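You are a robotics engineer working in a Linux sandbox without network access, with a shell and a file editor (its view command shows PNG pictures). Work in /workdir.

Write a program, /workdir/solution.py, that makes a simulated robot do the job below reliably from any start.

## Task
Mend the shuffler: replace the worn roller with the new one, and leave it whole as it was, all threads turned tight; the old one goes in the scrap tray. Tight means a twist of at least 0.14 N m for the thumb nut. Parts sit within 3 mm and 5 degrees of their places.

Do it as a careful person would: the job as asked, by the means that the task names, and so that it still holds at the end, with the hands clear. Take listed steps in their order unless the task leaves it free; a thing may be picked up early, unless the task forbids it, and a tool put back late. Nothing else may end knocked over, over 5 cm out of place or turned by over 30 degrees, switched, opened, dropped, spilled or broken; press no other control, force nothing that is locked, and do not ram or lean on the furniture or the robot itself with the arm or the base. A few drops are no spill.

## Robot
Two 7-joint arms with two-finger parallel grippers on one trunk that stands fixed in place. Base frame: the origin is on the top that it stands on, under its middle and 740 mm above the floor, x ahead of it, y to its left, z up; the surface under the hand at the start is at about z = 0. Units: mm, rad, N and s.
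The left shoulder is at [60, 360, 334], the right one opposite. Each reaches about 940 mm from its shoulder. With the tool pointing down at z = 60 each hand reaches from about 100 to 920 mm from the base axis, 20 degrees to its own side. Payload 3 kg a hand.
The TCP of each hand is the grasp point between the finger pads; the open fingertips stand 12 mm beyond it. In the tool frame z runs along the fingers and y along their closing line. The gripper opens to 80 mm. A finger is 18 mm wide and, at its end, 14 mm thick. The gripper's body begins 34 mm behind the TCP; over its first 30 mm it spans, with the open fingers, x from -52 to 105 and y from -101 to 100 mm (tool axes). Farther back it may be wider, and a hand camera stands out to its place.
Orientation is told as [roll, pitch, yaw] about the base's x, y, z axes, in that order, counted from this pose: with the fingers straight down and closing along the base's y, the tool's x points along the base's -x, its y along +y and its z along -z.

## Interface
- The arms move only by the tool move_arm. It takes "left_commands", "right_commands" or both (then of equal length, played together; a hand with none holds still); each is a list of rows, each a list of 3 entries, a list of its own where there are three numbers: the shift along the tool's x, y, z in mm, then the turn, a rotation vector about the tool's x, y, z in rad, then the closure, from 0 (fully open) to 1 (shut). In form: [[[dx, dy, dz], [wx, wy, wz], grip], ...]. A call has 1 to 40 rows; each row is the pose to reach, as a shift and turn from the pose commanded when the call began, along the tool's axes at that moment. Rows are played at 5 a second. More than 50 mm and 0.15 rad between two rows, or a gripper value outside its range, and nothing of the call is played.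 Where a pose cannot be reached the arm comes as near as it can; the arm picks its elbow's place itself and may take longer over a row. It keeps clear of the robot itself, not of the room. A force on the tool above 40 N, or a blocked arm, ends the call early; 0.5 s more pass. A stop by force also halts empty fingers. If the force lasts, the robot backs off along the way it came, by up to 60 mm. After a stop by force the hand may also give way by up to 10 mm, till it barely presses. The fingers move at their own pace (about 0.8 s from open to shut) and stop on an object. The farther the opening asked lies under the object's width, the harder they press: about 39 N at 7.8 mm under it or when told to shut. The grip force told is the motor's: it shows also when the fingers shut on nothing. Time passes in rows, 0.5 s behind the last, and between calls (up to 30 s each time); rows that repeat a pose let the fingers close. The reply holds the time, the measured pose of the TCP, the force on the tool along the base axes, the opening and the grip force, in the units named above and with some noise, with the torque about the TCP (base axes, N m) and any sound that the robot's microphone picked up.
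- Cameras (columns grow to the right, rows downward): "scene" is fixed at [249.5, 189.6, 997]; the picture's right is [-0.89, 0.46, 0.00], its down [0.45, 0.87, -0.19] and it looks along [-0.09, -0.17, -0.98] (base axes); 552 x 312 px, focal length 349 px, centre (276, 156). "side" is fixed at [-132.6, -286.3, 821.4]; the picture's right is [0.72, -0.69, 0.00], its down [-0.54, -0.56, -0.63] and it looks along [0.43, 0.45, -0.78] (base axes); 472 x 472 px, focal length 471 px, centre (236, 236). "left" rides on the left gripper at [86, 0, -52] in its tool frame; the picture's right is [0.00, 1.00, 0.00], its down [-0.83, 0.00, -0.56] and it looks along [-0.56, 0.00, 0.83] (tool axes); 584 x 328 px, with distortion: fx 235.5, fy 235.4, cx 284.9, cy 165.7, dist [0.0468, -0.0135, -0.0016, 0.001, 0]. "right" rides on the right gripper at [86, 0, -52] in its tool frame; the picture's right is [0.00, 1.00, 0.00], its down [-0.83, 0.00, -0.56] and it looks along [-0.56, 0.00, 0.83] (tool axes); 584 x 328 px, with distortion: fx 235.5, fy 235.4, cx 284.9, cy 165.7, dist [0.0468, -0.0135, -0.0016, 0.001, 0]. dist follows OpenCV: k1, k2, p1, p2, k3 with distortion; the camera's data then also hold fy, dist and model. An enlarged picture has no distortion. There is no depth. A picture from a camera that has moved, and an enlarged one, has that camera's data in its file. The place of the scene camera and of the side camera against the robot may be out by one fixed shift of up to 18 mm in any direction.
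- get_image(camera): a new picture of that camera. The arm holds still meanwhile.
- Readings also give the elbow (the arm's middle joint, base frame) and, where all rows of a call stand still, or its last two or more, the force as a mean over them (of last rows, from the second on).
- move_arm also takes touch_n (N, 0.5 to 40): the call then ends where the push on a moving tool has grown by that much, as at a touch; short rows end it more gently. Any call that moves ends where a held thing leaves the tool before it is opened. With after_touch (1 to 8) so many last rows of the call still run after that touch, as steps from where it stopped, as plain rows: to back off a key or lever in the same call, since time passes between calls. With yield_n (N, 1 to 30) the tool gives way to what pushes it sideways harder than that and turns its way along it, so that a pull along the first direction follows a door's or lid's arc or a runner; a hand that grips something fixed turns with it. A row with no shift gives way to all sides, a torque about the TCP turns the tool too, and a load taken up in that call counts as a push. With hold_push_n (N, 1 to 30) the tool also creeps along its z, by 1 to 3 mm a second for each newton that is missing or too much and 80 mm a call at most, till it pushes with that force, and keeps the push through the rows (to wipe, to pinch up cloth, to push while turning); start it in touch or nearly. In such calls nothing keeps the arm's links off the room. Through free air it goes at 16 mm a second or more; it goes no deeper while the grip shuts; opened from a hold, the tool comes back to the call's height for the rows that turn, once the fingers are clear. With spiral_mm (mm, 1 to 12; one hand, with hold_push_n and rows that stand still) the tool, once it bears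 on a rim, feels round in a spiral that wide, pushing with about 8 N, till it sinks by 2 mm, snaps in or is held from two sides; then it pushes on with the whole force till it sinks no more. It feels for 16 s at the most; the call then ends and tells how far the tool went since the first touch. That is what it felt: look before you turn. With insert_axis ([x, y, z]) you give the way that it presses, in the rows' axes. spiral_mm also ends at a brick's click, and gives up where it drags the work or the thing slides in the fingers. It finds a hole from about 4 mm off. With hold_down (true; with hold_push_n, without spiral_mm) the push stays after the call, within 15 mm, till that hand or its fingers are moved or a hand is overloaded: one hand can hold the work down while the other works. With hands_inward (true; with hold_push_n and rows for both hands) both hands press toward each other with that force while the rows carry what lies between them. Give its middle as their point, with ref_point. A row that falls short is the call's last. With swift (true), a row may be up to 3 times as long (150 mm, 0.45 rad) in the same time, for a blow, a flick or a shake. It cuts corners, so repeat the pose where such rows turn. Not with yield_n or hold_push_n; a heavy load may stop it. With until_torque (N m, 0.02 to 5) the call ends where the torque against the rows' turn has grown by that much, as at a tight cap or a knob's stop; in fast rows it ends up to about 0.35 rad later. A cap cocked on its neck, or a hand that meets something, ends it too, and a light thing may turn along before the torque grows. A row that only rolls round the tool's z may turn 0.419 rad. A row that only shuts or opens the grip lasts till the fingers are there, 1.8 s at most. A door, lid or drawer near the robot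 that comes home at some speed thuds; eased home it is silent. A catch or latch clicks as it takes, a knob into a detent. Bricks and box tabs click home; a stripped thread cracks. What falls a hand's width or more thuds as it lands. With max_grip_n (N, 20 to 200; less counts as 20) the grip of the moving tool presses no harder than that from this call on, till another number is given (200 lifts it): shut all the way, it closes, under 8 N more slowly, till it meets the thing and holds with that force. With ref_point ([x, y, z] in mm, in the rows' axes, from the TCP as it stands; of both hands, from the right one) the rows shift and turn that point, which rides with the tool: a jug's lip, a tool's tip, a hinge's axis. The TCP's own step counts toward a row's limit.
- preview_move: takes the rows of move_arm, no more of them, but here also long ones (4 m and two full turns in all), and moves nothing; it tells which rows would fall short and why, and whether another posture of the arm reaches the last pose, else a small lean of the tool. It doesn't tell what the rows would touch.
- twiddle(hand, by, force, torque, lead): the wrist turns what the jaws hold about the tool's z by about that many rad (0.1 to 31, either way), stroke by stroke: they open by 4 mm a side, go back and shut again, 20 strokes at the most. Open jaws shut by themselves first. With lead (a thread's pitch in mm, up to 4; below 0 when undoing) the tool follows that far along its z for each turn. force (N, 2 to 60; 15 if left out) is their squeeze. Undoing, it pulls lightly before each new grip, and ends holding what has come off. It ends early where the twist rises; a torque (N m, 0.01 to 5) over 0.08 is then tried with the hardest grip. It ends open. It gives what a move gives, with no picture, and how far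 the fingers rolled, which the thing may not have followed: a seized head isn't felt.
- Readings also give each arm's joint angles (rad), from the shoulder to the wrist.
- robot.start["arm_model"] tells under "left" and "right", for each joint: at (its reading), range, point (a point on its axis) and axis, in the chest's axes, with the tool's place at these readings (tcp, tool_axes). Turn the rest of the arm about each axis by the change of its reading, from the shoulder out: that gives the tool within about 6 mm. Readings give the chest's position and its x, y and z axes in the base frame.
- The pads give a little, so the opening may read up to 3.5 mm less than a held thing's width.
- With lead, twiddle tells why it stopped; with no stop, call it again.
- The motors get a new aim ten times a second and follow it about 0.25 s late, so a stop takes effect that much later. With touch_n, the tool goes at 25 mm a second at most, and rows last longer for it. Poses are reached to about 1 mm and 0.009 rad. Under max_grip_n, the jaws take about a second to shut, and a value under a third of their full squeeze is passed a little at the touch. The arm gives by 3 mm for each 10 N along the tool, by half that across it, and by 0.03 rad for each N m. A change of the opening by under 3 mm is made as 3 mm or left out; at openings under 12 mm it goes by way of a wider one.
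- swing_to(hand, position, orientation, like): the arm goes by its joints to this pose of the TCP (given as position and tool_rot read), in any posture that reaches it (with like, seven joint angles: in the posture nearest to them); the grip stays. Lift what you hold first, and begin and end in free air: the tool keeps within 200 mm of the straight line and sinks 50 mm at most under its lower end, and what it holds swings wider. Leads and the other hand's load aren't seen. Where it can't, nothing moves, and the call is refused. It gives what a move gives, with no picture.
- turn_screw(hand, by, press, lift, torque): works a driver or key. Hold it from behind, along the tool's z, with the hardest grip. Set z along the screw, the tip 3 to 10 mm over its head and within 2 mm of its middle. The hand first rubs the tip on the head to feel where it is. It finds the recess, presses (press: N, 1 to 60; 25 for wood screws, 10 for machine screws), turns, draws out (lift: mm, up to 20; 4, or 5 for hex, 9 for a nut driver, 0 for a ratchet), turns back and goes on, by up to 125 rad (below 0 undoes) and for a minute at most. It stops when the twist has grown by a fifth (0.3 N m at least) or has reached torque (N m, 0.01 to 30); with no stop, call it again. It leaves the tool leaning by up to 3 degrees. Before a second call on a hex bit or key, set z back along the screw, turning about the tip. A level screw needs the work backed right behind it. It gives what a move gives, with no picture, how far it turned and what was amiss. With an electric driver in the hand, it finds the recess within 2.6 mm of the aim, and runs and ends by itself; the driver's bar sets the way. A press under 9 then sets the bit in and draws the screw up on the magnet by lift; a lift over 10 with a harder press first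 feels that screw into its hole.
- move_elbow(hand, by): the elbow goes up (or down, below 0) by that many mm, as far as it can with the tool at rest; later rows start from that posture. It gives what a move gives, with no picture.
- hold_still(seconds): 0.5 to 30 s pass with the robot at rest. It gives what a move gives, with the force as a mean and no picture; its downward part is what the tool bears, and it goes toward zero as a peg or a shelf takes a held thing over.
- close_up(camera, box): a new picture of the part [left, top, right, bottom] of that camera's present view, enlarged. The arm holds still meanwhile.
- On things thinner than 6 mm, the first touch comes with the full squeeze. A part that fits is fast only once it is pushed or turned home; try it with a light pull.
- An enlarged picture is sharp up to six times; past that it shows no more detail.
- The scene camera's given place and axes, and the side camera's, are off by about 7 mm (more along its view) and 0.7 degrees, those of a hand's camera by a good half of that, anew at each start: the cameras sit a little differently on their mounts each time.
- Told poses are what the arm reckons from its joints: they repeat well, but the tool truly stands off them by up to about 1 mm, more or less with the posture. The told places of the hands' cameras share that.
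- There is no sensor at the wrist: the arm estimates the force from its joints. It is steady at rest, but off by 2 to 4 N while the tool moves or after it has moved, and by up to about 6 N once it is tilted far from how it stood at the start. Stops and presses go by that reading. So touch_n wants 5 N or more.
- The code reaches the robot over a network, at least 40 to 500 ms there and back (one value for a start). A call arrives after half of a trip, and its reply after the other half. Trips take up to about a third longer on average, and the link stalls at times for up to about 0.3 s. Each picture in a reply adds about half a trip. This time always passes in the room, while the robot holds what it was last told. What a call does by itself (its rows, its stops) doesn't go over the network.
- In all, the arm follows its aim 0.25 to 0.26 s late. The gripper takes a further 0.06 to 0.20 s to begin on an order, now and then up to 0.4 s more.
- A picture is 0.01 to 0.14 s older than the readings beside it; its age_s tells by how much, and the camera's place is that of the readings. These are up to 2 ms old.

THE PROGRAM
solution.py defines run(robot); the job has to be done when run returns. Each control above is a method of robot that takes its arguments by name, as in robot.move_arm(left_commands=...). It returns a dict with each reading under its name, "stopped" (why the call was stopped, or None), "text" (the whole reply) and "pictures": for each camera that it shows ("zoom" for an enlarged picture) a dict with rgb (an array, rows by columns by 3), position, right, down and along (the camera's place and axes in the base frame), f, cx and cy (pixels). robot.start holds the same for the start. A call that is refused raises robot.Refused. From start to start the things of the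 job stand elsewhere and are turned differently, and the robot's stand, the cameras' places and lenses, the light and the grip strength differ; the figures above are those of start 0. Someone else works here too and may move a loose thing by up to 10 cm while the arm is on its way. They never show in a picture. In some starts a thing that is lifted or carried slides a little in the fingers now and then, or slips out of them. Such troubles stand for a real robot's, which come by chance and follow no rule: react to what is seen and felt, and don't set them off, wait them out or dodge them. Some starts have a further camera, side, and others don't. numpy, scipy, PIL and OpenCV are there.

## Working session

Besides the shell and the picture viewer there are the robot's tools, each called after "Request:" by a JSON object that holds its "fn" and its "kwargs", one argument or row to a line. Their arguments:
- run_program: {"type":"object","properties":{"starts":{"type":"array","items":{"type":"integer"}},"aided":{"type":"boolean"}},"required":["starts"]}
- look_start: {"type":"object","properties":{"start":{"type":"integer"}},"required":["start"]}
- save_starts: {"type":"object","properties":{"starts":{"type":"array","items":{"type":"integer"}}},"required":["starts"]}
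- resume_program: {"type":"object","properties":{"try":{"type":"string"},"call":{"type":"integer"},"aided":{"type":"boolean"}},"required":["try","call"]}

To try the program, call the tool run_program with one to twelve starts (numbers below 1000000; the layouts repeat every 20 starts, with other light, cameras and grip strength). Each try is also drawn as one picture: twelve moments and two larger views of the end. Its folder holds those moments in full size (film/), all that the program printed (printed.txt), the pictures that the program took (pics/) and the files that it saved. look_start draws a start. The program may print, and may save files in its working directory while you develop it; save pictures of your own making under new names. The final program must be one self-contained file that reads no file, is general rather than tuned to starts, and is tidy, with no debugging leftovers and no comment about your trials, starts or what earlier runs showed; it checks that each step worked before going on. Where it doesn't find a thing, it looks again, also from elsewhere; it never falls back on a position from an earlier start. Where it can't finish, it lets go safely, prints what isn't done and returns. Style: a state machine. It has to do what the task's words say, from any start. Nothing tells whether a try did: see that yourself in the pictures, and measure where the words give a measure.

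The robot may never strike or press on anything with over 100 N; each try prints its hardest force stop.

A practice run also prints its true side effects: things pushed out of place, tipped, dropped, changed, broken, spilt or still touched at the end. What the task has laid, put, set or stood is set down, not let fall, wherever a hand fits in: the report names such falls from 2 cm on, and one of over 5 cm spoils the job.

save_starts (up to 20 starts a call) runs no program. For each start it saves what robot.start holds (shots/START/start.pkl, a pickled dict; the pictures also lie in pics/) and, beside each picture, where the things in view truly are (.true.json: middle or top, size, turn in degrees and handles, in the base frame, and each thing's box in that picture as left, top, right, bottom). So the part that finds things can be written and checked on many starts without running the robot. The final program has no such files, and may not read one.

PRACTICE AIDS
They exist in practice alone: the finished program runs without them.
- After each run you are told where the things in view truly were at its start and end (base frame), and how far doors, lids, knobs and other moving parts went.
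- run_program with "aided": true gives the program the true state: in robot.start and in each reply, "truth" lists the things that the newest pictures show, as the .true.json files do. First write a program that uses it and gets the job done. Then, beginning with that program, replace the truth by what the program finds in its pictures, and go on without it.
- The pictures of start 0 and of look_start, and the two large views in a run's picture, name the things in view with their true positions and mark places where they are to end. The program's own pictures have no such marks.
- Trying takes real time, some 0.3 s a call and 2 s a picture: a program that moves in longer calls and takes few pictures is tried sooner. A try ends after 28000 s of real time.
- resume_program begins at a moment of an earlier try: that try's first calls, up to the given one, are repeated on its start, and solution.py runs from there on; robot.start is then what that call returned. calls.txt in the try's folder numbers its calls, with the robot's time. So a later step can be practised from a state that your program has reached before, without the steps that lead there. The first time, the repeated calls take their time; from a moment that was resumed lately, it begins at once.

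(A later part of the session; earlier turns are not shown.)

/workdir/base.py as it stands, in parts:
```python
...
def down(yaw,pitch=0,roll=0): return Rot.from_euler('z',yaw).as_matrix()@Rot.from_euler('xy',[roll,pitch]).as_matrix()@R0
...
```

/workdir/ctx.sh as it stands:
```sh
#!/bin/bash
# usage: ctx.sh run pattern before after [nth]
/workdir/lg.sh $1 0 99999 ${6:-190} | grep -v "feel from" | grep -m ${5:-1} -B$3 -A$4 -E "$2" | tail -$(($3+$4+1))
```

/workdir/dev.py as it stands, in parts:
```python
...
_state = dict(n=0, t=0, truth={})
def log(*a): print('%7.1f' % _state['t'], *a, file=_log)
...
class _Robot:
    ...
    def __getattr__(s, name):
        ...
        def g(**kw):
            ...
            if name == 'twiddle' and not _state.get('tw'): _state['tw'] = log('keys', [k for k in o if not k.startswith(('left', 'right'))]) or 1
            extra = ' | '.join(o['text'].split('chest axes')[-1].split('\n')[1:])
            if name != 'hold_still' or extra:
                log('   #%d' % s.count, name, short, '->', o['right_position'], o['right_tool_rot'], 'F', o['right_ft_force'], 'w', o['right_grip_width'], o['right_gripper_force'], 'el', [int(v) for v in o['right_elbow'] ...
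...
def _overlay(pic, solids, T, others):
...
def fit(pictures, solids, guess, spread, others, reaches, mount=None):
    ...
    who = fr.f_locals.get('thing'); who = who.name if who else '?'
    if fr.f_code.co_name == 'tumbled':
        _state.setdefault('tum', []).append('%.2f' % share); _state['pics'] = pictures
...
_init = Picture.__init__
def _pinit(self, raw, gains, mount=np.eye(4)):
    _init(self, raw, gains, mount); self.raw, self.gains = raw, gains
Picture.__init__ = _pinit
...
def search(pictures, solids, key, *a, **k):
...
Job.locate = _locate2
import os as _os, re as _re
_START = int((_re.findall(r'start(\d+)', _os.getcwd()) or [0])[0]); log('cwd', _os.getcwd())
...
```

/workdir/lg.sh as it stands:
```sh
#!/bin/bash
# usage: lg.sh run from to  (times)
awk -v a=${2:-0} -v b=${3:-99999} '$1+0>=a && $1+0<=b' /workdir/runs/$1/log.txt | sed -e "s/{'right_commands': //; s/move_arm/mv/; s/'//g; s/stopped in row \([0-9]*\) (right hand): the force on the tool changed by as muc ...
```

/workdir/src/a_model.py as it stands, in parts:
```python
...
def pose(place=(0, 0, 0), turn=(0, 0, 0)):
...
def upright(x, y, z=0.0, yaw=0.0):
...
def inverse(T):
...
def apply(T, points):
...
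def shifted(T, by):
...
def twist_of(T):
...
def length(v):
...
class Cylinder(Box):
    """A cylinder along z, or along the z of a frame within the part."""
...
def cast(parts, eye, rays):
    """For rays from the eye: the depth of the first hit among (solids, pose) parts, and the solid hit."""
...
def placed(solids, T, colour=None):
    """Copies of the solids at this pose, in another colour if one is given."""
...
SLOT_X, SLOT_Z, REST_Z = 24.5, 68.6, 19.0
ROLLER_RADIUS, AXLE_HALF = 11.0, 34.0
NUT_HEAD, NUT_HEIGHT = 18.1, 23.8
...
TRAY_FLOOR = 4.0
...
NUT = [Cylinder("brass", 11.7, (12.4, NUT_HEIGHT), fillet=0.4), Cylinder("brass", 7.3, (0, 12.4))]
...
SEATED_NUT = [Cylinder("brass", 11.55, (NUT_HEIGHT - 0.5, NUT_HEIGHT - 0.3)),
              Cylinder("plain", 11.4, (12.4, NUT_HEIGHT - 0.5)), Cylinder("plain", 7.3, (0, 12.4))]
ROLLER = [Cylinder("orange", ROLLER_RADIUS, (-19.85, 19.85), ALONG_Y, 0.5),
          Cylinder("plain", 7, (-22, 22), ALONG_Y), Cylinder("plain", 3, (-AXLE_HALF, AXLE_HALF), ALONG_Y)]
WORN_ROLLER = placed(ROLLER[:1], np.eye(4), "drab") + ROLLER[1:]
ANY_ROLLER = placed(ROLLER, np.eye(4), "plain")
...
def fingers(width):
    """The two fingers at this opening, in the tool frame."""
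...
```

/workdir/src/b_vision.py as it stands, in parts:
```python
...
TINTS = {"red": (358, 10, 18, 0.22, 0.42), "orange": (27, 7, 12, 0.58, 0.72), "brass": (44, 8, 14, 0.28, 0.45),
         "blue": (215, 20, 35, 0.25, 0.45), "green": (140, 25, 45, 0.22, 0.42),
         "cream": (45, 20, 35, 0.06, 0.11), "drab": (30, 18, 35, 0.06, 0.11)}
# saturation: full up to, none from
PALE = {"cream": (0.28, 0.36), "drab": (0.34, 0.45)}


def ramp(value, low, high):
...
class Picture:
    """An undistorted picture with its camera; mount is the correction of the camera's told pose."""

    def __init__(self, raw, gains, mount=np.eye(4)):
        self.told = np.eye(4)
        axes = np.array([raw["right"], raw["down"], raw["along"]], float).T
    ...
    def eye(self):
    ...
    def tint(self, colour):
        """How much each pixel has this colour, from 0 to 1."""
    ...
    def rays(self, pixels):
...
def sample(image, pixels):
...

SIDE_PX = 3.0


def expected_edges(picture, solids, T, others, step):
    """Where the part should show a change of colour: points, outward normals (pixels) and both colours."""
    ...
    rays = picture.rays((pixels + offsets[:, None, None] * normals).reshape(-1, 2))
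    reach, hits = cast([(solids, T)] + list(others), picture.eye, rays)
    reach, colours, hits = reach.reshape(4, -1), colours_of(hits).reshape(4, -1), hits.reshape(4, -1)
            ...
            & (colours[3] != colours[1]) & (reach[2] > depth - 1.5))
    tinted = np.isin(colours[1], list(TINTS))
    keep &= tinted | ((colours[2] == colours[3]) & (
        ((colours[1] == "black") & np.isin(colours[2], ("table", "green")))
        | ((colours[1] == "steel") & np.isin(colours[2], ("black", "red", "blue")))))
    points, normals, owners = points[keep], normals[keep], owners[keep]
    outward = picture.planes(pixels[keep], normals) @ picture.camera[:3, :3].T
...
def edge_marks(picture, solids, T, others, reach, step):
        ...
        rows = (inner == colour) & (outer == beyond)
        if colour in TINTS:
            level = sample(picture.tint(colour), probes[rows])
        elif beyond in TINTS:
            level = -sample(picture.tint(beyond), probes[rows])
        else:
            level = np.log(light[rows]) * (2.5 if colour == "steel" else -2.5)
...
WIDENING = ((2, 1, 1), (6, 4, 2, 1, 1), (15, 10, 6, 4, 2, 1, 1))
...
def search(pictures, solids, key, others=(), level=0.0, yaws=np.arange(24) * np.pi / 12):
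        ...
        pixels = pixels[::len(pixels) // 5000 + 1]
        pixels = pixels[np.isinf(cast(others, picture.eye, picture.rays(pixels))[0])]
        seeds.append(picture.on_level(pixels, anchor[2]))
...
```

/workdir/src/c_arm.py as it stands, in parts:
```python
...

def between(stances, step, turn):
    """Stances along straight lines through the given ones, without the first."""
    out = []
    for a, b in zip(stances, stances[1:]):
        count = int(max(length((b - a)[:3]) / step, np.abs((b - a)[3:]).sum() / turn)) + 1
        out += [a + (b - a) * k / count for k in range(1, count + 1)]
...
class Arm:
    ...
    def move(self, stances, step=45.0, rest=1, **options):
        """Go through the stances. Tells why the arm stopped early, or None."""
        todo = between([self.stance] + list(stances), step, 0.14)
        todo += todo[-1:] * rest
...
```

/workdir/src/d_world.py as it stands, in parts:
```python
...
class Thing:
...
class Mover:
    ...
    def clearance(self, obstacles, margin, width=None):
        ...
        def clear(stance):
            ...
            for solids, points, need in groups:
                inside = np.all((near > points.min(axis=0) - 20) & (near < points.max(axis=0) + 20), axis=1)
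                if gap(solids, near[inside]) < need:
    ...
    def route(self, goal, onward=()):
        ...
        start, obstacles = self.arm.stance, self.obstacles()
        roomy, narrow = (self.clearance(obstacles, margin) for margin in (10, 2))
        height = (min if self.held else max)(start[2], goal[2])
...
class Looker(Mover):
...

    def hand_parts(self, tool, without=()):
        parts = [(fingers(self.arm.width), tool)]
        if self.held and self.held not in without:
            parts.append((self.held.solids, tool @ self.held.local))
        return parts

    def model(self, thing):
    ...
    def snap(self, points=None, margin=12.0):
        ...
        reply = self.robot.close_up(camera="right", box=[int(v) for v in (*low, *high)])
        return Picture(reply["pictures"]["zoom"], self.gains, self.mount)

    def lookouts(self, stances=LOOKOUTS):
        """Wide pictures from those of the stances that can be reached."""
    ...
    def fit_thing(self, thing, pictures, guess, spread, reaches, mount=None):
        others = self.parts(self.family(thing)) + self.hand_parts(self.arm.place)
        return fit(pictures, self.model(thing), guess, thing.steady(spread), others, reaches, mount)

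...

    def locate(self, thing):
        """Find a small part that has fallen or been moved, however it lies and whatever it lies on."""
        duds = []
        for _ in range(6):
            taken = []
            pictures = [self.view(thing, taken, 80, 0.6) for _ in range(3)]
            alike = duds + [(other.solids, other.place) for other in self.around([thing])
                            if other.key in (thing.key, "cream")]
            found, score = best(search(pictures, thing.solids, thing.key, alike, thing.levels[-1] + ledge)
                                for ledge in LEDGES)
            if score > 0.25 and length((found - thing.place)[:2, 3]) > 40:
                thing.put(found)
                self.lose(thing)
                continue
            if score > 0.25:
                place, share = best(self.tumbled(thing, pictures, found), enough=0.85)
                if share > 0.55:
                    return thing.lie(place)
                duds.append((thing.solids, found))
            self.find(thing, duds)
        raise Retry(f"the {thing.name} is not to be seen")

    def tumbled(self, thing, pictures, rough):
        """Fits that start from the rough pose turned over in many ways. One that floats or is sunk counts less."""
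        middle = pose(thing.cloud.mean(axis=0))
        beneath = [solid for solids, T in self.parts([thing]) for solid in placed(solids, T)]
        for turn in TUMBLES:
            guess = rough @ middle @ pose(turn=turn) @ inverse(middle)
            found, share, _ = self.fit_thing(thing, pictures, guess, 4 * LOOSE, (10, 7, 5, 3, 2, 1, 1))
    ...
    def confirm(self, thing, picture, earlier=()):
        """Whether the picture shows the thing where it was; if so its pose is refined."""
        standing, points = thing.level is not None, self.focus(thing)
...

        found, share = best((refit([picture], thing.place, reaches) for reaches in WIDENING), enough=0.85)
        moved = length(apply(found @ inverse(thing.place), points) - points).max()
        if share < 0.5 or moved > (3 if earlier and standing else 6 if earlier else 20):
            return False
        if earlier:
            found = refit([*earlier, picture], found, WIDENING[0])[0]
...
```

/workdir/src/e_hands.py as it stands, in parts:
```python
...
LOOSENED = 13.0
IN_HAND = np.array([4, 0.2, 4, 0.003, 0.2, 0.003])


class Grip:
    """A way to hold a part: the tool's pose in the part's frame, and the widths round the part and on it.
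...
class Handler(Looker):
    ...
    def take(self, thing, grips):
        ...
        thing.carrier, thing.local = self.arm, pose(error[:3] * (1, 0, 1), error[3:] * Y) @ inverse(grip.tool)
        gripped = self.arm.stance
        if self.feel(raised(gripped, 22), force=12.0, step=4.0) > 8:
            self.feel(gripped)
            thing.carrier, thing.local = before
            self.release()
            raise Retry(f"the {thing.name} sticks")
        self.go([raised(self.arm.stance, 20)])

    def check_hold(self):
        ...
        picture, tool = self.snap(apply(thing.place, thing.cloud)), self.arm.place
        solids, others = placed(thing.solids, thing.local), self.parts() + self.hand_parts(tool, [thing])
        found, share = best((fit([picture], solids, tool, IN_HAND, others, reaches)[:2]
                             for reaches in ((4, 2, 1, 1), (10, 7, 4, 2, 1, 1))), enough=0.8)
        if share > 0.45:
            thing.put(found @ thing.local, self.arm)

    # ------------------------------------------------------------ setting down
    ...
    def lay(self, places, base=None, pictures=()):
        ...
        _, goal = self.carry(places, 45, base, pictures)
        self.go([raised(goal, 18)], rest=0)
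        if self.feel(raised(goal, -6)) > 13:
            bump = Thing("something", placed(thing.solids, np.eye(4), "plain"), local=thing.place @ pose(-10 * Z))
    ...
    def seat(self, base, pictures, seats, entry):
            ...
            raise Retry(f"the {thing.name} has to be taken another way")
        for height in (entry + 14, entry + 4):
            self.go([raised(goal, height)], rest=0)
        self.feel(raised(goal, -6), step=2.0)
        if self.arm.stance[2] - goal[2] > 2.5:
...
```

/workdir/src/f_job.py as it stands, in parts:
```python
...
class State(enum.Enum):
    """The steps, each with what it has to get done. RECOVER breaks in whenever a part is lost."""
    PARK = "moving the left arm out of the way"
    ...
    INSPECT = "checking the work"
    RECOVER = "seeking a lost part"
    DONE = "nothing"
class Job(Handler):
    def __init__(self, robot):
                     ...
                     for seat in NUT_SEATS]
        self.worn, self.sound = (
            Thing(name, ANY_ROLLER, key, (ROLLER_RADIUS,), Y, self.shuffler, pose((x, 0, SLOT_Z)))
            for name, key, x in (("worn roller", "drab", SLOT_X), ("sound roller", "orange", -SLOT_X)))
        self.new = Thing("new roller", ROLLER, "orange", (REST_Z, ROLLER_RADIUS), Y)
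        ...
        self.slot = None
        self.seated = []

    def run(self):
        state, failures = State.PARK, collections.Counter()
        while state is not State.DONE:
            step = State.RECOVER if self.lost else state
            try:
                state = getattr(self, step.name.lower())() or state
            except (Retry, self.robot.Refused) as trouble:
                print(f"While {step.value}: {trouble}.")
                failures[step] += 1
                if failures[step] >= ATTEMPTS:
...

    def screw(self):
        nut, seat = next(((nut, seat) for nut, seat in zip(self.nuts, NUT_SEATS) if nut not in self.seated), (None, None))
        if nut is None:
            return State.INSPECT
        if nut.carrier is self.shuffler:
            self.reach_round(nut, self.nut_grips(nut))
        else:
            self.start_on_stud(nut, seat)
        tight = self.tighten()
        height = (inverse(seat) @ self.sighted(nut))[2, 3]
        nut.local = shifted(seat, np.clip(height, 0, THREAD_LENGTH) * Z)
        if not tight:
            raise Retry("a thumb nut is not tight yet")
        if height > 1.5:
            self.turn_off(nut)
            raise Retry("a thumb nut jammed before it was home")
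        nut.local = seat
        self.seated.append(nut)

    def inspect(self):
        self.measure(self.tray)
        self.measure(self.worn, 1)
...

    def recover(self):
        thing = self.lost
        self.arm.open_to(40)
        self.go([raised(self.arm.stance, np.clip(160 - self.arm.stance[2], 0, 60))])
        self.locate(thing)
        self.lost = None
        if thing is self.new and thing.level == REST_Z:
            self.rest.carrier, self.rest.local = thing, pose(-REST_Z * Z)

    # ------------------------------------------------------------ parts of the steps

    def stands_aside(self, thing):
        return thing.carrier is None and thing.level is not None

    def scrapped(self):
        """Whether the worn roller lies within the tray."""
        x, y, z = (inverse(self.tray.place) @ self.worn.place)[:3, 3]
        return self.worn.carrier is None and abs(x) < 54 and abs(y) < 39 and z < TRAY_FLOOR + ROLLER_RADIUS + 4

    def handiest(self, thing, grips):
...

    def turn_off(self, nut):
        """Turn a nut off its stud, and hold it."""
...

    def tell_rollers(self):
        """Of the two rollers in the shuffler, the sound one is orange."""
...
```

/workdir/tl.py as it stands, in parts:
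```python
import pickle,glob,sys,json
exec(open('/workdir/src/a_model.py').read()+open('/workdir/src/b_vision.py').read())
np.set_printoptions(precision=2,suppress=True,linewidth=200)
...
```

```bash
cd /workdir; mkdir -p old/src_016 && cp src/*.py old/src_016/ && python3 - <<'E'
import re
def sub(f, a, b, n=1):
    s=open(f).read(); assert s.count(a)>=1, (f,a); assert n!=1 or s.count(a)==1,(f,a,s.count(a)); open(f,'w').write(s.replace(a,b))
A,B,C,D,E,F=['src/'+x for x in ('a_model.py','b_vision.py','c_arm.py','d_world.py','e_hands.py','f_job.py')]
sub(A,'''WORN_ROLLER = placed(ROLLER[:1], np.eye(4), "drab") + ROLLER[1:]''','''WORN_ROLLER = placed(ROLLER[:1], np.eye(4), "drab") + placed(ROLLER[1:], np.eye(4), "steel")''')
# vision
sub(B,'''    """An undistorted picture with its camera; mount is the correction of the camera's told pose."""

    def __init__(self, raw, gains, mount=np.eye(4)):
        self.told = np.eye(4)''','''    """An undistorted picture with its camera. The mount corrects the camera's told pose; the screens are the
    parts that stand before it, as (solids, pose)."""

    def __init__(self, raw, gains, mount=np.eye(4), screens=()):
        self.screens = list(screens)
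        self.told = np.eye(4)''')
sub(B,'''SIDE_PX = 3.0
''','''SIDE_PX = 3.0
# The backgrounds against which the colours that have no tint stand out.
CONTRASTS = {"black": ("table", "green"), "steel": ("black", "drab", "red", "green", "blue")}
''')
sub(B,'''cast([(solids, T)] + list(others), picture.eye, rays)''','''cast([(solids, T), *others, *picture.screens], picture.eye, rays)''')
sub(B,'''    tinted = np.isin(colours[1], list(TINTS))
    keep &= tinted | ((colours[2] == colours[3]) & (
        ((colours[1] == "black") & np.isin(colours[2], ("table", "green")))
        | ((colours[1] == "steel") & np.isin(colours[2], ("black", "red", "blue")))))
''','''    keep &= np.array([inner in TINTS or (outer == further and outer in CONTRASTS.get(inner, ()))
                      for _, inner, outer, further in colours.T], bool)
''')
sub(B,'''        if colour in TINTS:
            level = sample(picture.tint(colour), probes[rows])
        elif beyond in TINTS:
            level = -sample(picture.tint(beyond), probes[rows])
''','''        if beyond in VIVID and (colour not in TINTS or colour == "drab"):
            level = -sample(picture.tint(beyond), probes[rows])
        elif colour in TINTS:
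            level = sample(picture.tint(colour), probes[rows])
''')
sub(B,'''PALE = {"cream": (0.28, 0.36), "drab": (0.34, 0.45)}
''','''PALE = {"cream": (0.28, 0.36), "drab": (0.34, 0.45)}
VIVID = set(TINTS) - set(PALE)
''')
sub(B,'''cast(others, picture.eye, picture.rays(pixels))[0])]''','''cast([*others, *picture.screens], picture.eye, picture.rays(pixels))[0])]''')
# arm
sub(C,'''def between(stances, step, turn):
    """Stances along straight lines through the given ones, without the first."""''','''def between(stances, step, turn, sink=np.inf):
    """Stances along straight lines through the given ones, without the first, in steps no larger than these."""''')
sub(C,'''np.abs((b - a)[3:]).sum() / turn)) + 1''','''np.abs((b - a)[3:]).sum() / turn, (a - b)[2] / sink)) + 1''')
sub(C,'''        """Go through the stances. Tells why the arm stopped early, or None."""
        todo = between([self.stance] + list(stances), step, 0.14)''','''        """Go through the stances, slowly where the way leads down. Tells why the arm stopped early, or None."""
        todo = between([self.stance] + list(stances), step, 0.14, 15.0)''')
# world
sub(D,'''(near > points.min(axis=0) - 20) & (near < points.max(axis=0) + 20)''','''(near > points.min(axis=0) - need) & (near < points.max(axis=0) + need)''')
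sub(D,'''for margin in (10, 2))''','''for margin in (18 if self.held else 12, 2))''')
sub(D,'''    def hand_parts(self, tool, without=()):
        parts = [(fingers(self.arm.width), tool)]
        if self.held and self.held not in without:
            parts.append((self.held.solids, tool @ self.held.local))
        return parts
''','''    def hand_parts(self, tool):
        """The fingers and their load with the tool at this pose."""
        return [(fingers(self.arm.width), tool)] + ([(self.held.solids, tool @ self.held.local)] if self.held else [])
''')
sub(D,'''self.gains, self.mount)

    def lookouts''','''self.gains, self.mount, self.hand_parts(self.arm.place))

    def lookouts''')
sub(D,'''        others = self.parts(self.family(thing)) + self.hand_parts(self.arm.place)
        return fit(pictures, self.model(thing), guess, thing.steady(spread), others, reaches, mount)''','''        others = self.parts(self.family(thing))
        return fit(pictures, self.model(thing), guess, thing.steady(spread), others, reaches, mount)''')
s=open(D).read()
a=s.index('    def locate(self, thing):'); b=s.index('    def tumbled(')
s=s[:a]+'''    def locate(self, thing):
        """Find a small part that has fallen or been moved, however it lies and whatever it lies on."""
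        duds = []
        for _ in range(8):
            pictures, taken = [], []
            with contextlib.suppress(NoWay):
                while len(pictures) < 3:
                    pictures.append(self.view(thing, taken, 80, 0.6))
            if pictures:
                alike = duds + [(other.solids, other.place) for other in self.around([thing])
                                if other.key in (thing.key, "cream")]
                found, score = best(search(pictures, thing.solids, thing.key, alike, thing.levels[-1] + ledge)
                                    for ledge in LEDGES)
                if score > 0.25 and length((found - thing.place)[:2, 3]) > 40:
                    thing.put(found)
                    self.lose(thing)
                    continue
                roughs = [found, thing.place] if score > 0.25 else [thing.place]
                place, share = best(self.tumbled(thing, pictures, roughs), enough=0.85)
                if share > 0.55:
                    return thing.lie(place)
            duds.append(([Cylinder("plain", 30, (-12, 25))], upright(*thing.place[:3, 3])))
            self.find(thing, duds)
        raise Retry(f"the {thing.name} is not to be seen")

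'''+s[b:]
open(D,'w').write(s)
sub(D,'''    def tumbled(self, thing, pictures, rough):
        """Fits that start from the rough pose turned over in many ways. One that floats or is sunk counts less."""''','''    def tumbled(self, thing, pictures, roughs):
        """Fits that start from rough poses turned over in many ways. One that floats or is sunk counts less."""''')
sub(D,'''        for turn in TUMBLES:
''','''        for rough, turn in itertools.product(roughs, TUMBLES):
''')
sub(D,'''        """Whether the picture shows the thing where it was; if so its pose is refined."""''','''        """Whether the picture shows the thing about where it was; if so its pose is refined. One picture can
        follow a shift only of a thing that stands."""''')
sub(D,'''        found, share = best((refit([picture], thing.place, reaches) for reaches in WIDENING), enough=0.85)
        moved = length(apply(found @ inverse(thing.place), points) - points).max()
        if share < 0.5 or moved > (3 if earlier and standing else 6 if earlier else 20):
            return False
''','''        found, share = best((refit([picture], thing.place, reaches) for reaches in WIDENING[:3 if standing else 1]),
                            enough=0.85)
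        moved = length(apply(found @ inverse(thing.place), points) - points).max()
        if share < 0.45 or moved > (4 if earlier or not standing else 20):
            return False
''')
# hands
sub(E,'''IN_HAND = np.array([4, 0.2, 4, 0.003, 0.2, 0.003])
''','''IN_HAND = np.array([4, 0.2, 4, 0.003, 0.2, 0.003])
# Ways in which a held thing may have slid and turned between the pads.
SLIDES = [pose((x, 0, z), turn * Y) for turn in (0, 0.35, -0.35, 0.7, -0.7) for z in (0, 4, 8) for x in (0, 5, -5)]
''')
sub(E,'''        gripped = self.arm.stance
        if self.feel(raised(gripped, 22), force=12.0, step=4.0) > 8:
            self.feel(gripped)
            thing.carrier, thing.local = before
            self.release()
            raise Retry(f"the {thing.name} sticks")
        self.go([raised(self.arm.stance, 20)])
''','''        if not self.lift():
            thing.carrier, thing.local = before
            self.release()
            raise Retry(f"the {thing.name} sticks")

    def lift(self):
        """Lift the held thing clear, or leave it where it is if it resists. Tells whether it came."""
        gripped = self.arm.stance
        stopped = self.arm.move([raised(gripped, 22)], step=4.0, rest=0, touch_n=9.0)
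        self.check_load()
        stuck = stopped and self.arm.stance[2] < gripped[2] + 17
        self.go([gripped if stuck else raised(gripped, 42)], step=3.0 if stuck else 15.0)
        return not stuck
''')
sub(E,'''        solids, others = placed(thing.solids, thing.local), self.parts() + self.hand_parts(tool, [thing])
        found, share = best((fit([picture], solids, tool, IN_HAND, others, reaches)[:2]
                             for reaches in ((4, 2, 1, 1), (10, 7, 4, 2, 1, 1))), enough=0.8)
        if share > 0.45:
            thing.put(found @ thing.local, self.arm)
''','''        picture.screens = picture.screens[:1]
        solids, others, points = placed(thing.solids, thing.local), self.parts(), apply(thing.local, thing.cloud)

        def trial(slide):
            found, share, _ = fit([picture], solids, tool @ slide, IN_HAND, others, (4, 2, 1, 1))
            return found, share - length(apply(found, points) - apply(tool, points)).mean() / 60

        found, score = best(map(trial, SLIDES), enough=0.6)
        if score > 0.42:
            thing.put(found @ thing.local, self.arm)
''')
sub(E,'''        self.go([raised(goal, 18)], rest=0)
        if self.feel(raised(goal, -6)) > 13:''','''        self.go([raised(goal, 25)], rest=0)
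        if self.feel(raised(goal, -6)) > 15:''')
sub(E,'''        for height in (entry + 14, entry + 4):
            self.go([raised(goal, height)], rest=0)
''','''        self.go([raised(goal, entry + 14)], rest=0)
        self.feel(raised(goal, entry + 4), force=8.0, step=4.0)
''')
# job
sub(F,'''    """The steps, each with what it has to get done. RECOVER breaks in whenever a part is lost."""''','''    """The steps, each with what it has to get done. RECOVER breaks in after any trouble with the parts."""''')
sub(F,'''    RECOVER = "seeking a lost part"''','''    RECOVER = "seeing how things stand"''')
sub(F,'''        self.worn, self.sound = (
            Thing(name, ANY_ROLLER, key, (ROLLER_RADIUS,), Y, self.shuffler, pose((x, 0, SLOT_Z)))
''','''        self.worn, self.sound = (
            Thing(name, ANY_ROLLER, key, (TRAY_FLOOR + ROLLER_RADIUS, ROLLER_RADIUS), Y, self.shuffler, pose((x, 0, SLOT_Z)))
''')
sub(F,'''        state, failures = State.PARK, collections.Counter()
        while state is not State.DONE:
            step = State.RECOVER if self.lost else state
            try:
                state = getattr(self, step.name.lower())() or state
            except (Retry, self.robot.Refused) as trouble:
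                print(f"While {step.value}: {trouble}.")
''','''        state, troubled, failures = State.PARK, False, collections.Counter()
        while state is not State.DONE:
            step = State.RECOVER if troubled else state
            try:
                state, troubled = getattr(self, step.name.lower())() or state, False
            except (Retry, self.robot.Refused) as trouble:
                print(f"While {step.value}: {trouble}.")
                troubled = state not in (State.PARK, State.SURVEY, State.CALIBRATE)
''')
s=open(F).read()
a=s.index('    def screw(self):'); b=s.index('    def inspect(self):')
s=s[:a]+'''    def screw(self):
        loose = [nut for nut in self.nuts if nut not in self.tight]
        if not loose:
            return State.INSPECT
        nut = self.held or max(loose, key=lambda nut: nut.carrier is self.shuffler)
        if nut.carrier is self.shuffler:
            self.reach_round(nut, self.nut_grips(nut))
        else:
            self.start_on_stud(nut)
        tight = self.tighten(nut)
        height = self.sighted(nut)[2, 3] - NUT_SEATS[0][2, 3]
        self.on_thread(nut, height)
        if not tight:
            raise Retry("a thumb nut is not tight yet")
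        if height > 1.5:
            self.turn_off(nut)
            raise Retry("a thumb nut jammed before it was home")
        self.on_thread(nut, 0)
        self.tight.append(nut)

'''+s[b:]
a=s.index('    def recover(self):'); b=s.index('    # ------------------------------------------------------------ parts of the steps')
s=s[:a]+'''    def recover(self):
        """Get the hand clear, see where the shuffler stands now, and seek what was lost."""
        self.go([raised(self.arm.stance, np.clip(160 - self.arm.stance[2], 0, 50))])
        if not self.held:
            self.arm.open_to(40)
        with contextlib.suppress(NoWay):
            self.measure(self.shuffler, 1)
        thing = self.lost
        if thing:
            self.locate(thing)
            self.lost = None
        if thing is self.new and thing.level == REST_Z:
            self.rest.carrier, self.rest.local = thing, pose(-REST_Z * Z)
        if thing in self.nuts:
            x, y, height = (self.seat_of(thing) - inverse(self.shuffler.place) @ thing.place)[:3, 3] * -1
            if np.hypot(x, y) < 3 and -3 < height < THREAD_LENGTH + LEAD_IN and thing.place[2, 2] > 0.9:
                self.on_thread(thing, height)

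'''+s[b:]
a=s.index('    def turn_off(self, nut):'); b=s.index('    def tell_rollers(self):')
s=s[:a]+'''    def seat_of(self, nut):
        """The seat nearest to the nut."""
        return min(NUT_SEATS, key=lambda seat: length((self.shuffler.place @ seat - nut.place)[:2, 3]))

    def on_thread(self, nut, height):
        """Note that the nut is on the nearest stud, so far above its seat."""
        nut.carrier, nut.local = self.shuffler, shifted(self.seat_of(nut), np.clip(height, 0, THREAD_LENGTH) * Z)
        nut.shape(SEATED_NUT)

    def square_round(self, nut, centre):
        """Set the open fingers upright round the nut, at the height of its head."""
        self.arm.open_to(NUT_GRIPS[0].opening - 4)
        self.go([np.r_[centre, nut.place[2, 3] + NUT_HEIGHT, 0, 0, self.arm.stance[5]]], step=5.0)

    def twiddle(self, nut, way, **options):
        """Turn the nut down (way 1) or up (way -1) for one call. Tells why that stopped, or None."""
        stopped = self.arm.call("twiddle", hand="right", by=31 * way, lead=PITCH * way, **options)
        turns = self.arm.reply.get("fingers rolled", 0) / (2 * np.pi)
        self.on_thread(nut, (nut.local - self.seat_of(nut))[2, 3] - PITCH * turns)
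        if not stopped:
            self.square_round(nut, self.arm.stance[:2])
        return stopped

    def turn_off(self, nut):
        """Turn a nut off its stud, and hold it."""
        grip = self.reach_round(nut, self.nut_grips(nut))
        for _ in range(12):
            if self.twiddle(nut, -1, force=35) and self.arm.read("gripper_force") > 5:
                self.arm.open_to(0)
                nut.shape(NUT)
                nut.carrier, nut.local, self.held_width = self.arm, inverse(grip.tool), max(self.arm.width, grip.width - 1)
                if self.lift():
                    return self.measure(self.shuffler, 1)
                self.on_thread(nut, THREAD_LENGTH - PITCH)
                self.square_round(nut, self.arm.stance[:2])
        self.withdraw()
        raise Retry("a thumb nut does not come off")

    def start_on_stud(self, nut):
        """Put a nut on the tip of a free stud, and leave the fingers square round it."""
        pictures = self.measure(self.shuffler)
        if not self.held:
            self.take(nut, self.nut_grips(nut))
        if nut.local[2, 2] > -np.cos(0.35):
            self.set_up(nut)
            raise Retry("a thumb nut had to be set upright")
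        taken = [self.seat_of(other) for other in self.tight]
        tip = shifted(next(seat for seat in NUT_SEATS if all(seat is not other for other in taken)), THREAD_LENGTH * Z)
        self.seat(self.shuffler, pictures, [tip @ pose(turn=turn * Z) for turn in np.arange(12) * np.pi / 6], LEAD_IN)
        self.on_thread(nut, THREAD_LENGTH)
        square = np.r_[apply(nut.place, NUT_HEIGHT * Z), 0, 0, self.arm.stance[5]]
        if length((self.arm.stance - square) * (1, 1, 0.6, 60, 60, 0)) > 2:
            self.square_round(nut, square[:2])

    def tighten(self, nut):
        """Turn the nut between the fingers down, and let go of it. Tells whether its twist rose far enough."""
        for _ in range(12):
            stopped = self.twiddle(nut, 1, force=20, torque=TIGHT)
            if stopped:
                break
        self.arm.open_to(NUT_GRIPS[0].opening)
        self.withdraw()
        return "torque asked for" in (stopped or "")

'''+s[b:]
s=s.replace("self.seated = []","self.tight = []")
open(F,'w').write(s)
sub(F,'''            x, y, height = (self.seat_of(thing) - inverse(self.shuffler.place) @ thing.place)[:3, 3] * -1
''','''            x, y, height = (inverse(self.shuffler.place @ self.seat_of(thing)) @ thing.place)[:3, 3]
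''')
E
sed -i 's/def _pinit(self, raw, gains, mount=np.eye(4)):/def _pinit(self, raw, gains, *a):/; s/_init(self, raw, gains, mount); self.raw/_init(self, raw, gains, *a); self.raw/' dev.py
python3 - <<'E'
s=open('/workdir/dev.py').read()
s=s.replace("""    if fr.f_code.co_name == 'tumbled':""","""    if fr.f_code.co_name == 'trial':
        _state.setdefault('tr', []).append('%.2f' % share); _state['hp'] = pictures[0]; _state['hs'] = (solids, guess, others)
        return T, share, m
    if fr.f_code.co_name == 'tumbled':""")
s=s.replace("""import os as _os""","""_ch = Handler.check_hold
def _ch2(self):
    _state['tr'] = []; t = self.held; before = t.local
    _ch(self); _state['n'] += 1; n = _state['n']
    log(' hold%03d' % n, t.name, 'kept' if t.local is before else 'd %s' % (twist_of(t.local @ inverse(before)) * [1, 1, 1, 57.3, 57.3, 57.3]).round(1), 'centre', apply(t.place, (t.cloud.max(0) + t.cloud.min(0)) / 2).round(1), 'tilt %d' % np.degrees(np.arccos(np.clip(t.place[2, 2], -1, 1))), ' '.join(_state['tr'][:14]), len(_state['tr']))
    cv2.imwrite('fit%03d.jpg' % n, _overlay(_state['hp'], t.solids, t.place, self.parts()), [cv2.IMWRITE_JPEG_QUALITY, 85])
Handler.check_hold = _ch2
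import os as _os""")
s=s.replace("""            extra = ' | '.join(o['text'].split('chest axes')[-1].split('\\n')[1:])""","""            extra = ' | '.join(l for l in o['text'].split('chest axes')[-1].split('\\n')[1:] if not l.startswith(('head pan', 'stops so far')))""")
open('/workdir/dev.py','w').write(s)
E
./mk.sh; grep -n "seated" src/*.py
```

```text
1620 final.py
src/f_job.py:191:            self.check_seated(self.new)
src/f_job.py:202:            self.check_seated(self.feeder)
src/f_job.py:371:    def check_seated(self, thing):
```

```bash
cd /workdir; cat > ed.py <<'E'
A,B,C,D,E,F=['/workdir/src/'+x for x in ('a_model.py','b_vision.py','c_arm.py','d_world.py','e_hands.py','f_job.py')]
def sub(f, a, b):
    s=open(f).read(); assert s.count(a)==1,(f,a,s.count(a)); open(f,'w').write(s.replace(a,b))
def rep(f, start, end, new):
    s=open(f).read(); a=s.index(start); b=s.index(end,a) if end else len(s); open(f,'w').write(s[:a]+new+s[b:])
E
python3 - <<'E'
from ed import *
open(D,'a').write('''
    def glance(self, thing):
        """Bring the thing's pose up to date, from where the hand is if that will do."""
        if not self.confirm(thing, self.snap()):
            self.measure(thing, 1)
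''')
sub(F,'return self.measure(self.shuffler, 1)','return self.glance(self.shuffler)')
sub(F,'''            self.measure(self.shuffler, 1)
        thing = self.lost''','''            self.glance(self.shuffler)
        thing = self.lost''')
E
./mk.sh; tail -15 src/d_world.py
```

```text
1625 final.py
                pictures.append(picture)
            else:
                return pictures
            if attempt < 2 and thing.level is not None and self.spot(thing, [self.snap()]):
                continue
            if thing in self.portable:
                self.lose(thing)
                raise Retry(f"the {thing.name} does not lie as it did")
            self.find(thing)
        raise Retry(f"the {thing.name} could not be measured")

    def glance(self, thing):
        """Bring the thing's pose up to date, from where the hand is if that will do."""
        if not self.confirm(thing, self.snap()):
            self.measure(thing, 1)
```

Request:
{"fn": "run_program", "kwargs": {
  "starts": [1,4,7,16],
  "aided": true
}}

```text
start 1: the program ran to its end; ended at 1316 s after 490 calls; force stops 0; side effects: none; picture: runs/017_start1/film.png
truly, at the start (base frame, mm): card shuffler middle [174.0, 101.0, 46.0], turned -91.0 degrees; card feeder middle [175.0, 147.0, 90.0], turned -91.0 degrees; feed roller middle [175.0, 172.0, 69.0], turned -91.0 degrees; new roller middle [265.0, 297.0, 19.0], turned -82.0 degrees; thumb nut middle [117.0, 149.0, 91.0], turned -91.0 degrees; thumb nut middle [233.0, 147.0, 91.0], turned -91.0 degrees; worn roller middle [174.0, 122.0, 69.0], turned -91.0 degrees; scrap tray top [205.0, -200.0, 4.0], turned -90.0 degrees; leaflet middle [493.0, 184.0, 133.0], turned -76.0 degrees; roller rest middle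 [265.0, 298.0, 11.0], turned -82.0 degrees
truly, at the end (base frame, mm): card shuffler middle [172.0, 100.0, 46.0], turned -91.0 degrees; card feeder middle [174.0, 146.0, 90.0], turned -91.0 degrees; feed roller middle [174.0, 171.0, 69.0], turned -91.0 degrees; new roller middle [173.0, 122.0, 69.0], turned -91.0 degrees; thumb nut middle [115.0, 147.0, 91.0], turned -56.0 degrees; thumb nut middle [231.0, 146.0, 91.0], turned -88.0 degrees; worn roller middle [202.0, -184.0, 15.0], turned -61.0 degrees; scrap tray top [205.0, -200.0, 4.0], turned -90.0 degrees; leaflet middle [493.0, 184.0, 133.0], turned -76.0 degrees; scrap tray middle [205.0, -200.0, 13.0], turned -90.0 degrees
The shuffler is mended.

start 4: the program ran to its end; ended at 970 s after 672 calls; force stops 0; side effects: none; picture: runs/017_start4/film.png
truly, at the start (base frame, mm): card shuffler middle [296.0, 141.0, 46.0], turned -113.0 degrees; card feeder middle [313.0, 183.0, 90.0], turned -113.0 degrees; feed roller middle [323.0, 207.0, 69.0], turned -113.0 degrees; new roller middle [196.0, 326.0, 19.0], turned -65.0 degrees; thumb nut middle [260.0, 207.0, 91.0], turned -113.0 degrees; thumb nut middle [367.0, 162.0, 91.0], turned -113.0 degrees; worn roller middle [304.0, 161.0, 69.0], turned -113.0 degrees; scrap tray top [305.0, -100.0, 4.0], turned -90.0 degrees; leaflet middle [598.0, 173.0, 133.0], turned -99.0 degrees; roller rest middle [196.0, 327.0, 11.0], turned -65.0 degrees
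truly, at the end (base frame, mm): card shuffler middle [295.0, 141.0, 46.0], turned -112.0 degrees; card feeder middle [479.0, -202.0, 15.0], turned -112.0 degrees; feed roller middle [323.0, 207.0, 69.0], turned -112.0 degrees; new roller middle [191.0, 327.0, 19.0], turned -84.0 degrees; thumb nut middle [399.0, 20.0, 12.0], turned 132.0 degrees; thumb nut middle [421.0, -61.0, 12.0], turned 93.0 degrees; worn roller middle [304.0, -99.0, 15.0], turned -112.0 degrees; scrap tray top [305.0, -100.0, 4.0], turned -90.0 degrees; scrap tray middle [305.0, -100.0, 13.0], turned -90.0 degrees
While fitting the new roller: there is no clear way there.
While seeing how things stand: the arm stopped on its way: the arm fell short.
While seeing how things stand: the arm stopped on its way: the arm fell short.
While seeing how things stand: the arm stopped on its way: the arm fell short.
While seeing how things stand: the arm stopped on its way: the arm fell short.
While seeing how things stand: the arm stopped on its way: the arm fell short.
While seeing how things stand: the arm stopped on its way: the arm fell short.
While seeing how things stand: the arm stopped on its way: the arm fell short.
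While seeing how things stand: the arm stopped on its way: the arm fell short.
While seeing how things stand: the arm stopped on its way: the arm fell short.
While seeing how things stand: the arm stopped on its way: the arm fell short.
While seeing how things stand: the arm stopped on its way: the arm fell short.
While seeing how things stand: the arm stopped on its way: the arm fell short.
Not done: fitting the new roller; putting the card feeder back; screwing the thumb nuts tight; checking the work.

start 7: the program ran to its end; ended at 965 s after 668 calls; force stops 1, the hardest at 40 N; side effects: none; picture: runs/017_start7/film.png
truly, at the start (base frame, mm): card shuffler middle [293.0, 104.0, 46.0], turned -68.0 degrees; card feeder middle [275.0, 147.0, 90.0], turned -68.0 degrees; feed roller middle [266.0, 171.0, 69.0], turned -68.0 degrees; new roller middle [107.0, 204.0, 19.0], turned -78.0 degrees; thumb nut middle [221.0, 126.0, 91.0], turned -68.0 degrees; thumb nut middle [329.0, 169.0, 91.0], turned -68.0 degrees; worn roller middle [285.0, 124.0, 69.0], turned -68.0 degrees; scrap tray top [255.0, -150.0, 4.0], turned -90.0 degrees; leaflet middle [516.0, 84.0, 133.0], turned -89.0 degrees
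truly, at the end (base frame, mm): card shuffler middle [291.0, 102.0, 46.0], turned -67.0 degrees; card feeder middle [461.0, -322.0, 15.0], turned -67.0 degrees; feed roller middle [262.0, 168.0, 69.0], turned -67.0 degrees; new roller middle [107.0, 204.0, 19.0], turned -78.0 degrees; thumb nut middle [382.0, -122.0, 12.0], turned -26.0 degrees; thumb nut middle [418.0, -180.0, 12.0], turned 15.0 degrees; worn roller middle [255.0, -151.0, 15.0], turned -67.0 degrees; scrap tray top [255.0, -150.0, 4.0], turned -90.0 degrees; roller rest middle [107.0, 205.0, 11.0], turned -78.0 degrees; scrap tray middle [255.0, -150.0, 13.0], turned -90.0 degrees; leaflet middle [516.0, 84.0, 133.0], turned -89.0 degrees
While fitting the new roller: there is no clear way there.
While fitting the new roller: there is no clear way there.
While fitting the new roller: there is no clear way there.
While fitting the new roller: there is no clear way there.
While fitting the new roller: there is no clear way there.
While fitting the new roller: there is no clear way there.
While fitting the new roller: there is no clear way there.
While seeing how things stand: the arm stopped on its way: the arm fell short.
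While seeing how things stand: the arm stopped on its way: the arm fell short.
While seeing how things stand: the arm stopped on its way: the arm fell short.
While seeing how things stand: the arm stopped on its way: the arm fell short.
While seeing how things stand: the arm stopped on its way: the arm fell short.
While seeing how things stand: the arm stopped on its way: the arm fell short.
While seeing how things stand: the arm stopped on its way: the arm fell short.
While seeing how things stand: the arm stopped on its way: the arm fell short.
While seeing how things stand: the arm stopped on its way: the arm fell short.
While seeing how things stand: the arm stopped on its way: the arm fell short.
While seeing how things stand: the arm stopped on its way: the arm fell short.
While seeing how things stand: the arm stopped on its way: the arm fell short.
Not done: fitting the new roller; putting the card feeder back; screwing the thumb nuts tight; checking the work.

start 16: the program ran to its end; ended at 1328 s after 4151 calls; force stops 0; side effects: none; picture: runs/017_start16/film.png
truly, at the start (base frame, mm): card shuffler middle [402.0, 170.0, 46.0], turned -117.0 degrees; card feeder middle [423.0, 211.0, 90.0], turned -117.0 degrees; feed roller middle [435.0, 234.0, 69.0], turned -117.0 degrees; new roller middle [171.0, 269.0, 19.0], turned -67.0 degrees; thumb nut middle [372.0, 238.0, 91.0], turned -117.0 degrees; thumb nut middle [475.0, 186.0, 91.0], turned -117.0 degrees; worn roller middle [412.0, 189.0, 69.0], turned -117.0 degrees; scrap tray top [305.0, -100.0, 4.0], turned -90.0 degrees; leaflet middle [645.0, 264.0, 133.0], turned -91.0 degrees; scrap tray middle [305.0, -100.0, 13.0], turned -90.0 degrees; roller rest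 middle [170.0, 270.0, 11.0], turned -67.0 degrees
truly, at the end (base frame, mm): card shuffler middle [401.0, 170.0, 46.0], turned -117.0 degrees; card feeder middle [481.0, -161.0, 15.0], turned -116.0 degrees; feed roller middle [433.0, 234.0, 69.0], turned -117.0 degrees; new roller middle [170.0, 269.0, 19.0], turned -66.0 degrees; thumb nut middle [261.0, 41.0, 12.0], turned 149.0 degrees; thumb nut middle [422.0, -40.0, 12.0], turned 109.0 degrees; worn roller middle [304.0, -99.0, 15.0], turned -116.0 degrees; scrap tray top [305.0, -100.0, 4.0], turned -90.0 degrees; scrap tray middle [305.0, -100.0, 13.0], turned -90.0 degrees
While fitting the new roller: there is no clear way there.
While fitting the new roller: there is no clear way there.
While fitting the new roller: there is no clear way there.
While fitting the new roller: there is no clear way there.
While fitting the new roller: there is no clear way there.
While fitting the new roller: there is no clear way there.
While fitting the new roller: there is no clear way there.
While fitting the new roller: there is no clear way there.
While fitting the new roller: there is no clear way there.
While fitting the new roller: there is no clear way there.
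While fitting the new roller: there is no clear way there.
While fitting the new roller: there is no clear way there.
Not done: fitting the new roller; putting the card feeder back; screwing the thumb nuts tight; checking the work.
```

```bash
cd /workdir; ./ctx.sh 017_start4 '!! fit_roller' 34 8 1 230
```

```text
 728.4 #236 mv 12} -> [239.2, 252.0, 111.6] [0.006, 0.007, -0.002] F [0.8, -0.6, -1.3] w 33.2 0.0 el [102, -125, 556] 
 729.8 fit125 new roller confirm pics 1 share 0.90 [195.7 326.7 18.5 0. -0. 115.1] d [ 0.19 -0. -0.53 0.01 0. 0.01] 0.0s
 729.8 fit126 new roller confirm pics 2 share 0.80 [195.7 326.6 18.4 0. -0. 115.1] d [-0.04 0.04 -0.57 0. -0. 0. ] 0.0s
 731.8 #239 mv 2} -> [239.1, 252.0, 111.5] [0.006, 0.007, 0.0] F [0.8, -0.6, -1.3] w 38.3 0.1 el [102, -125, 556] 
 731.8 preview row 3, 4, 5, 6, 7, 8, 9, 10, 11, 12, 13, 14, 15, 16 (row 3: the arm would meet the other arm; short by 65.0 mm and 0.035 rad; no clear postur
 731.8 preview row 17, 18, 19, 20, 21, 22, 23 (row 17: the arm would meet the other arm; short by 35.0 mm and 0.0 rad; 
   (65 previews)
 768.5 #306 mv 30} -> [259.8, 213.0, 119.8] [0.002, -0.156, 2.643] F [1.2, -1.4, -0.4] w 38.3 0.0 el [190, -178, 573] 
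 774.5 #307 mv 17} -> [211.6, 328.4, 57.5] [0.0, -0.202, -3.035] F [0.4, -1.1, -0.3] w 38.3 0.2 el [297, -134, 345] 
 775.7 #308 mv 2} -> [211.6, 328.3, 57.5] [-0.002, -0.202, -3.035] F [0.5, -1.2, -0.2] w 42.2 0.0 el [297, -134, 345] 
 777.1 fit127 new roller confirm pics 1 share 0.85 [196. 326.7 18.2 -0. -0. 115. ] d [-0.05 -0.34 -0.78 -0.02 0. -0.12] 0.0s
 777.1 fit128 new roller confirm pics 3 share 0.83 [195.7 326.7 18.2 -0. 0. 115. ] d [ 0.09 0.29 -0.78 -0.03 0. 0.02] 0.0s
 778.7 #311 mv 1} -> [207.9, 327.7, 42.3] [-0.002, -0.202, -3.035] F [1.0, -0.8, -1.1] w 42.2 0.2 el [295, -133, 340] 
 780.4 #312 mv 4, touch_n: 7.0} -> [205.0, 327.6, 23.6] [0.007, -0.199, -3.037] F [0.5, -1.5, 0.0] w 42.2 0.1 el [289, -126, 340] 
 780.4 feel end err [ 0.36 -0.06 0.48 0.01 0. -0. ]
 780.4 grip [ -0. -9. 4.9 0. -11.5 90. ] 42 [ 0. 0. -0.33]
 782.0 #313 mv 2} -> [205.0, 327.6, 22.9] [0.007, -0.199, -3.037] F [0.0, -1.5, 0.0] w 20.7 45.9 el [289, -126, 340] 
 784.0 #314 mv 6, touch_n: 9.0} -> [205.1, 327.8, 45.0] [0.007, -0.199, -3.037] F [0.9, -0.7, -1.6] w 20.7 46.7 el [291, -129, 352] 
 785.6 #315 mv 3} -> [204.7, 327.6, 65.2] [0.007, -0.199, -3.037] F [1.3, -1.2, -1.3] w 20.7 45.6 el [292, -132, 363] 
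 785.6 == SEAT shuffler
 787.0 truth new roller [191, 326, 62] -85/11; roller rest [191, 327, 11] -85/0
 787.0 hold130 new roller d [-4.3 -0.5 0.4 0.1 0.2 0.3] centre [191.2 326.7 61.2] tilt 0 0.97 1
 788.9 #318 move_elbow {hand: right, by: 300} -> [204.8, 327.6, 65.4] [0.007, -0.199, -3.037] F [1.2, -1.7, -1.1] w 20.7 45.7 el [286, -128, 379] 
 788.9 preview row 1, 2, 3, 4, 5 (row 1: the arm would meet the other arm; short by 150.0 mm and 0.0 rad; another posture of the arm reaches the last pose)
 788.9 preview row 1, 2, 3, 4, 5 (row 1: the arm would meet the other arm; short by 150.0 mm and 0.0 rad; another posture of the arm reaches the last pose)
   (8 previews)
 788.9 == LAY
 793.7 hold132 new roller d [-0.4 0. 0.3 0. -0.2 0.1] centre [190.9 326.6 61.1] tilt 0 0.95 1
 795.5 #329 move_elbow {hand: right, by: 300} -> [204.9, 327.6, 65.5] [0.007, -0.199, -3.037] F [1.3, -1.6, -1.1] w 20.7 46.3 el [286, -128, 379] 
 795.5 preview row 1, 2, 3, 4, 5 (row 1: the arm would meet the other arm; short by 147.0 mm and 0.0 rad; another posture of the arm reaches the last pose)
 795.5 preview row 1, 2, 3, 4, 5 (row 1: the arm would meet the other arm; short by 150.0 mm and 0.0 rad; another posture of the arm reaches the last pose)
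   (160 previews)
 795.5 !! lay NoWay(there is no clear way there)
 795.5 !! seat NoWay(there is no clear way there)
 795.5 !! fit_roller NoWay(there is no clear way there)
 795.5 == RECOVER
 866.6 #490 mv 3} -> [204.9, 327.6, 65.5] [0.007, -0.199, -3.037] F [1.2, -1.9, -1.4] w 20.7 45.6 el [286, -128, 379] 
 866.6 !! recover Retry(the arm stopped on its way: the arm fell short)
 866.6 == RECOVER
 867.6 #491 mv 3} -> [204.9, 327.6, 65.5] [0.007, -0.199, -3.037] F [1.2, -1.9, -1.3] w 20.7 46.1 el [286, -128, 379] 
 867.6 !! recover Retry(the arm stopped on its way: the arm fell short)
 867.6 == RECOVER
 868.7 #492 mv 3} -> [204.9, 327.6, 65.5] [0.007, -0.199, -3.037] F [1.2, -1.9, -1.4] w 20.7 46.0 el [286, -128, 379] 
```

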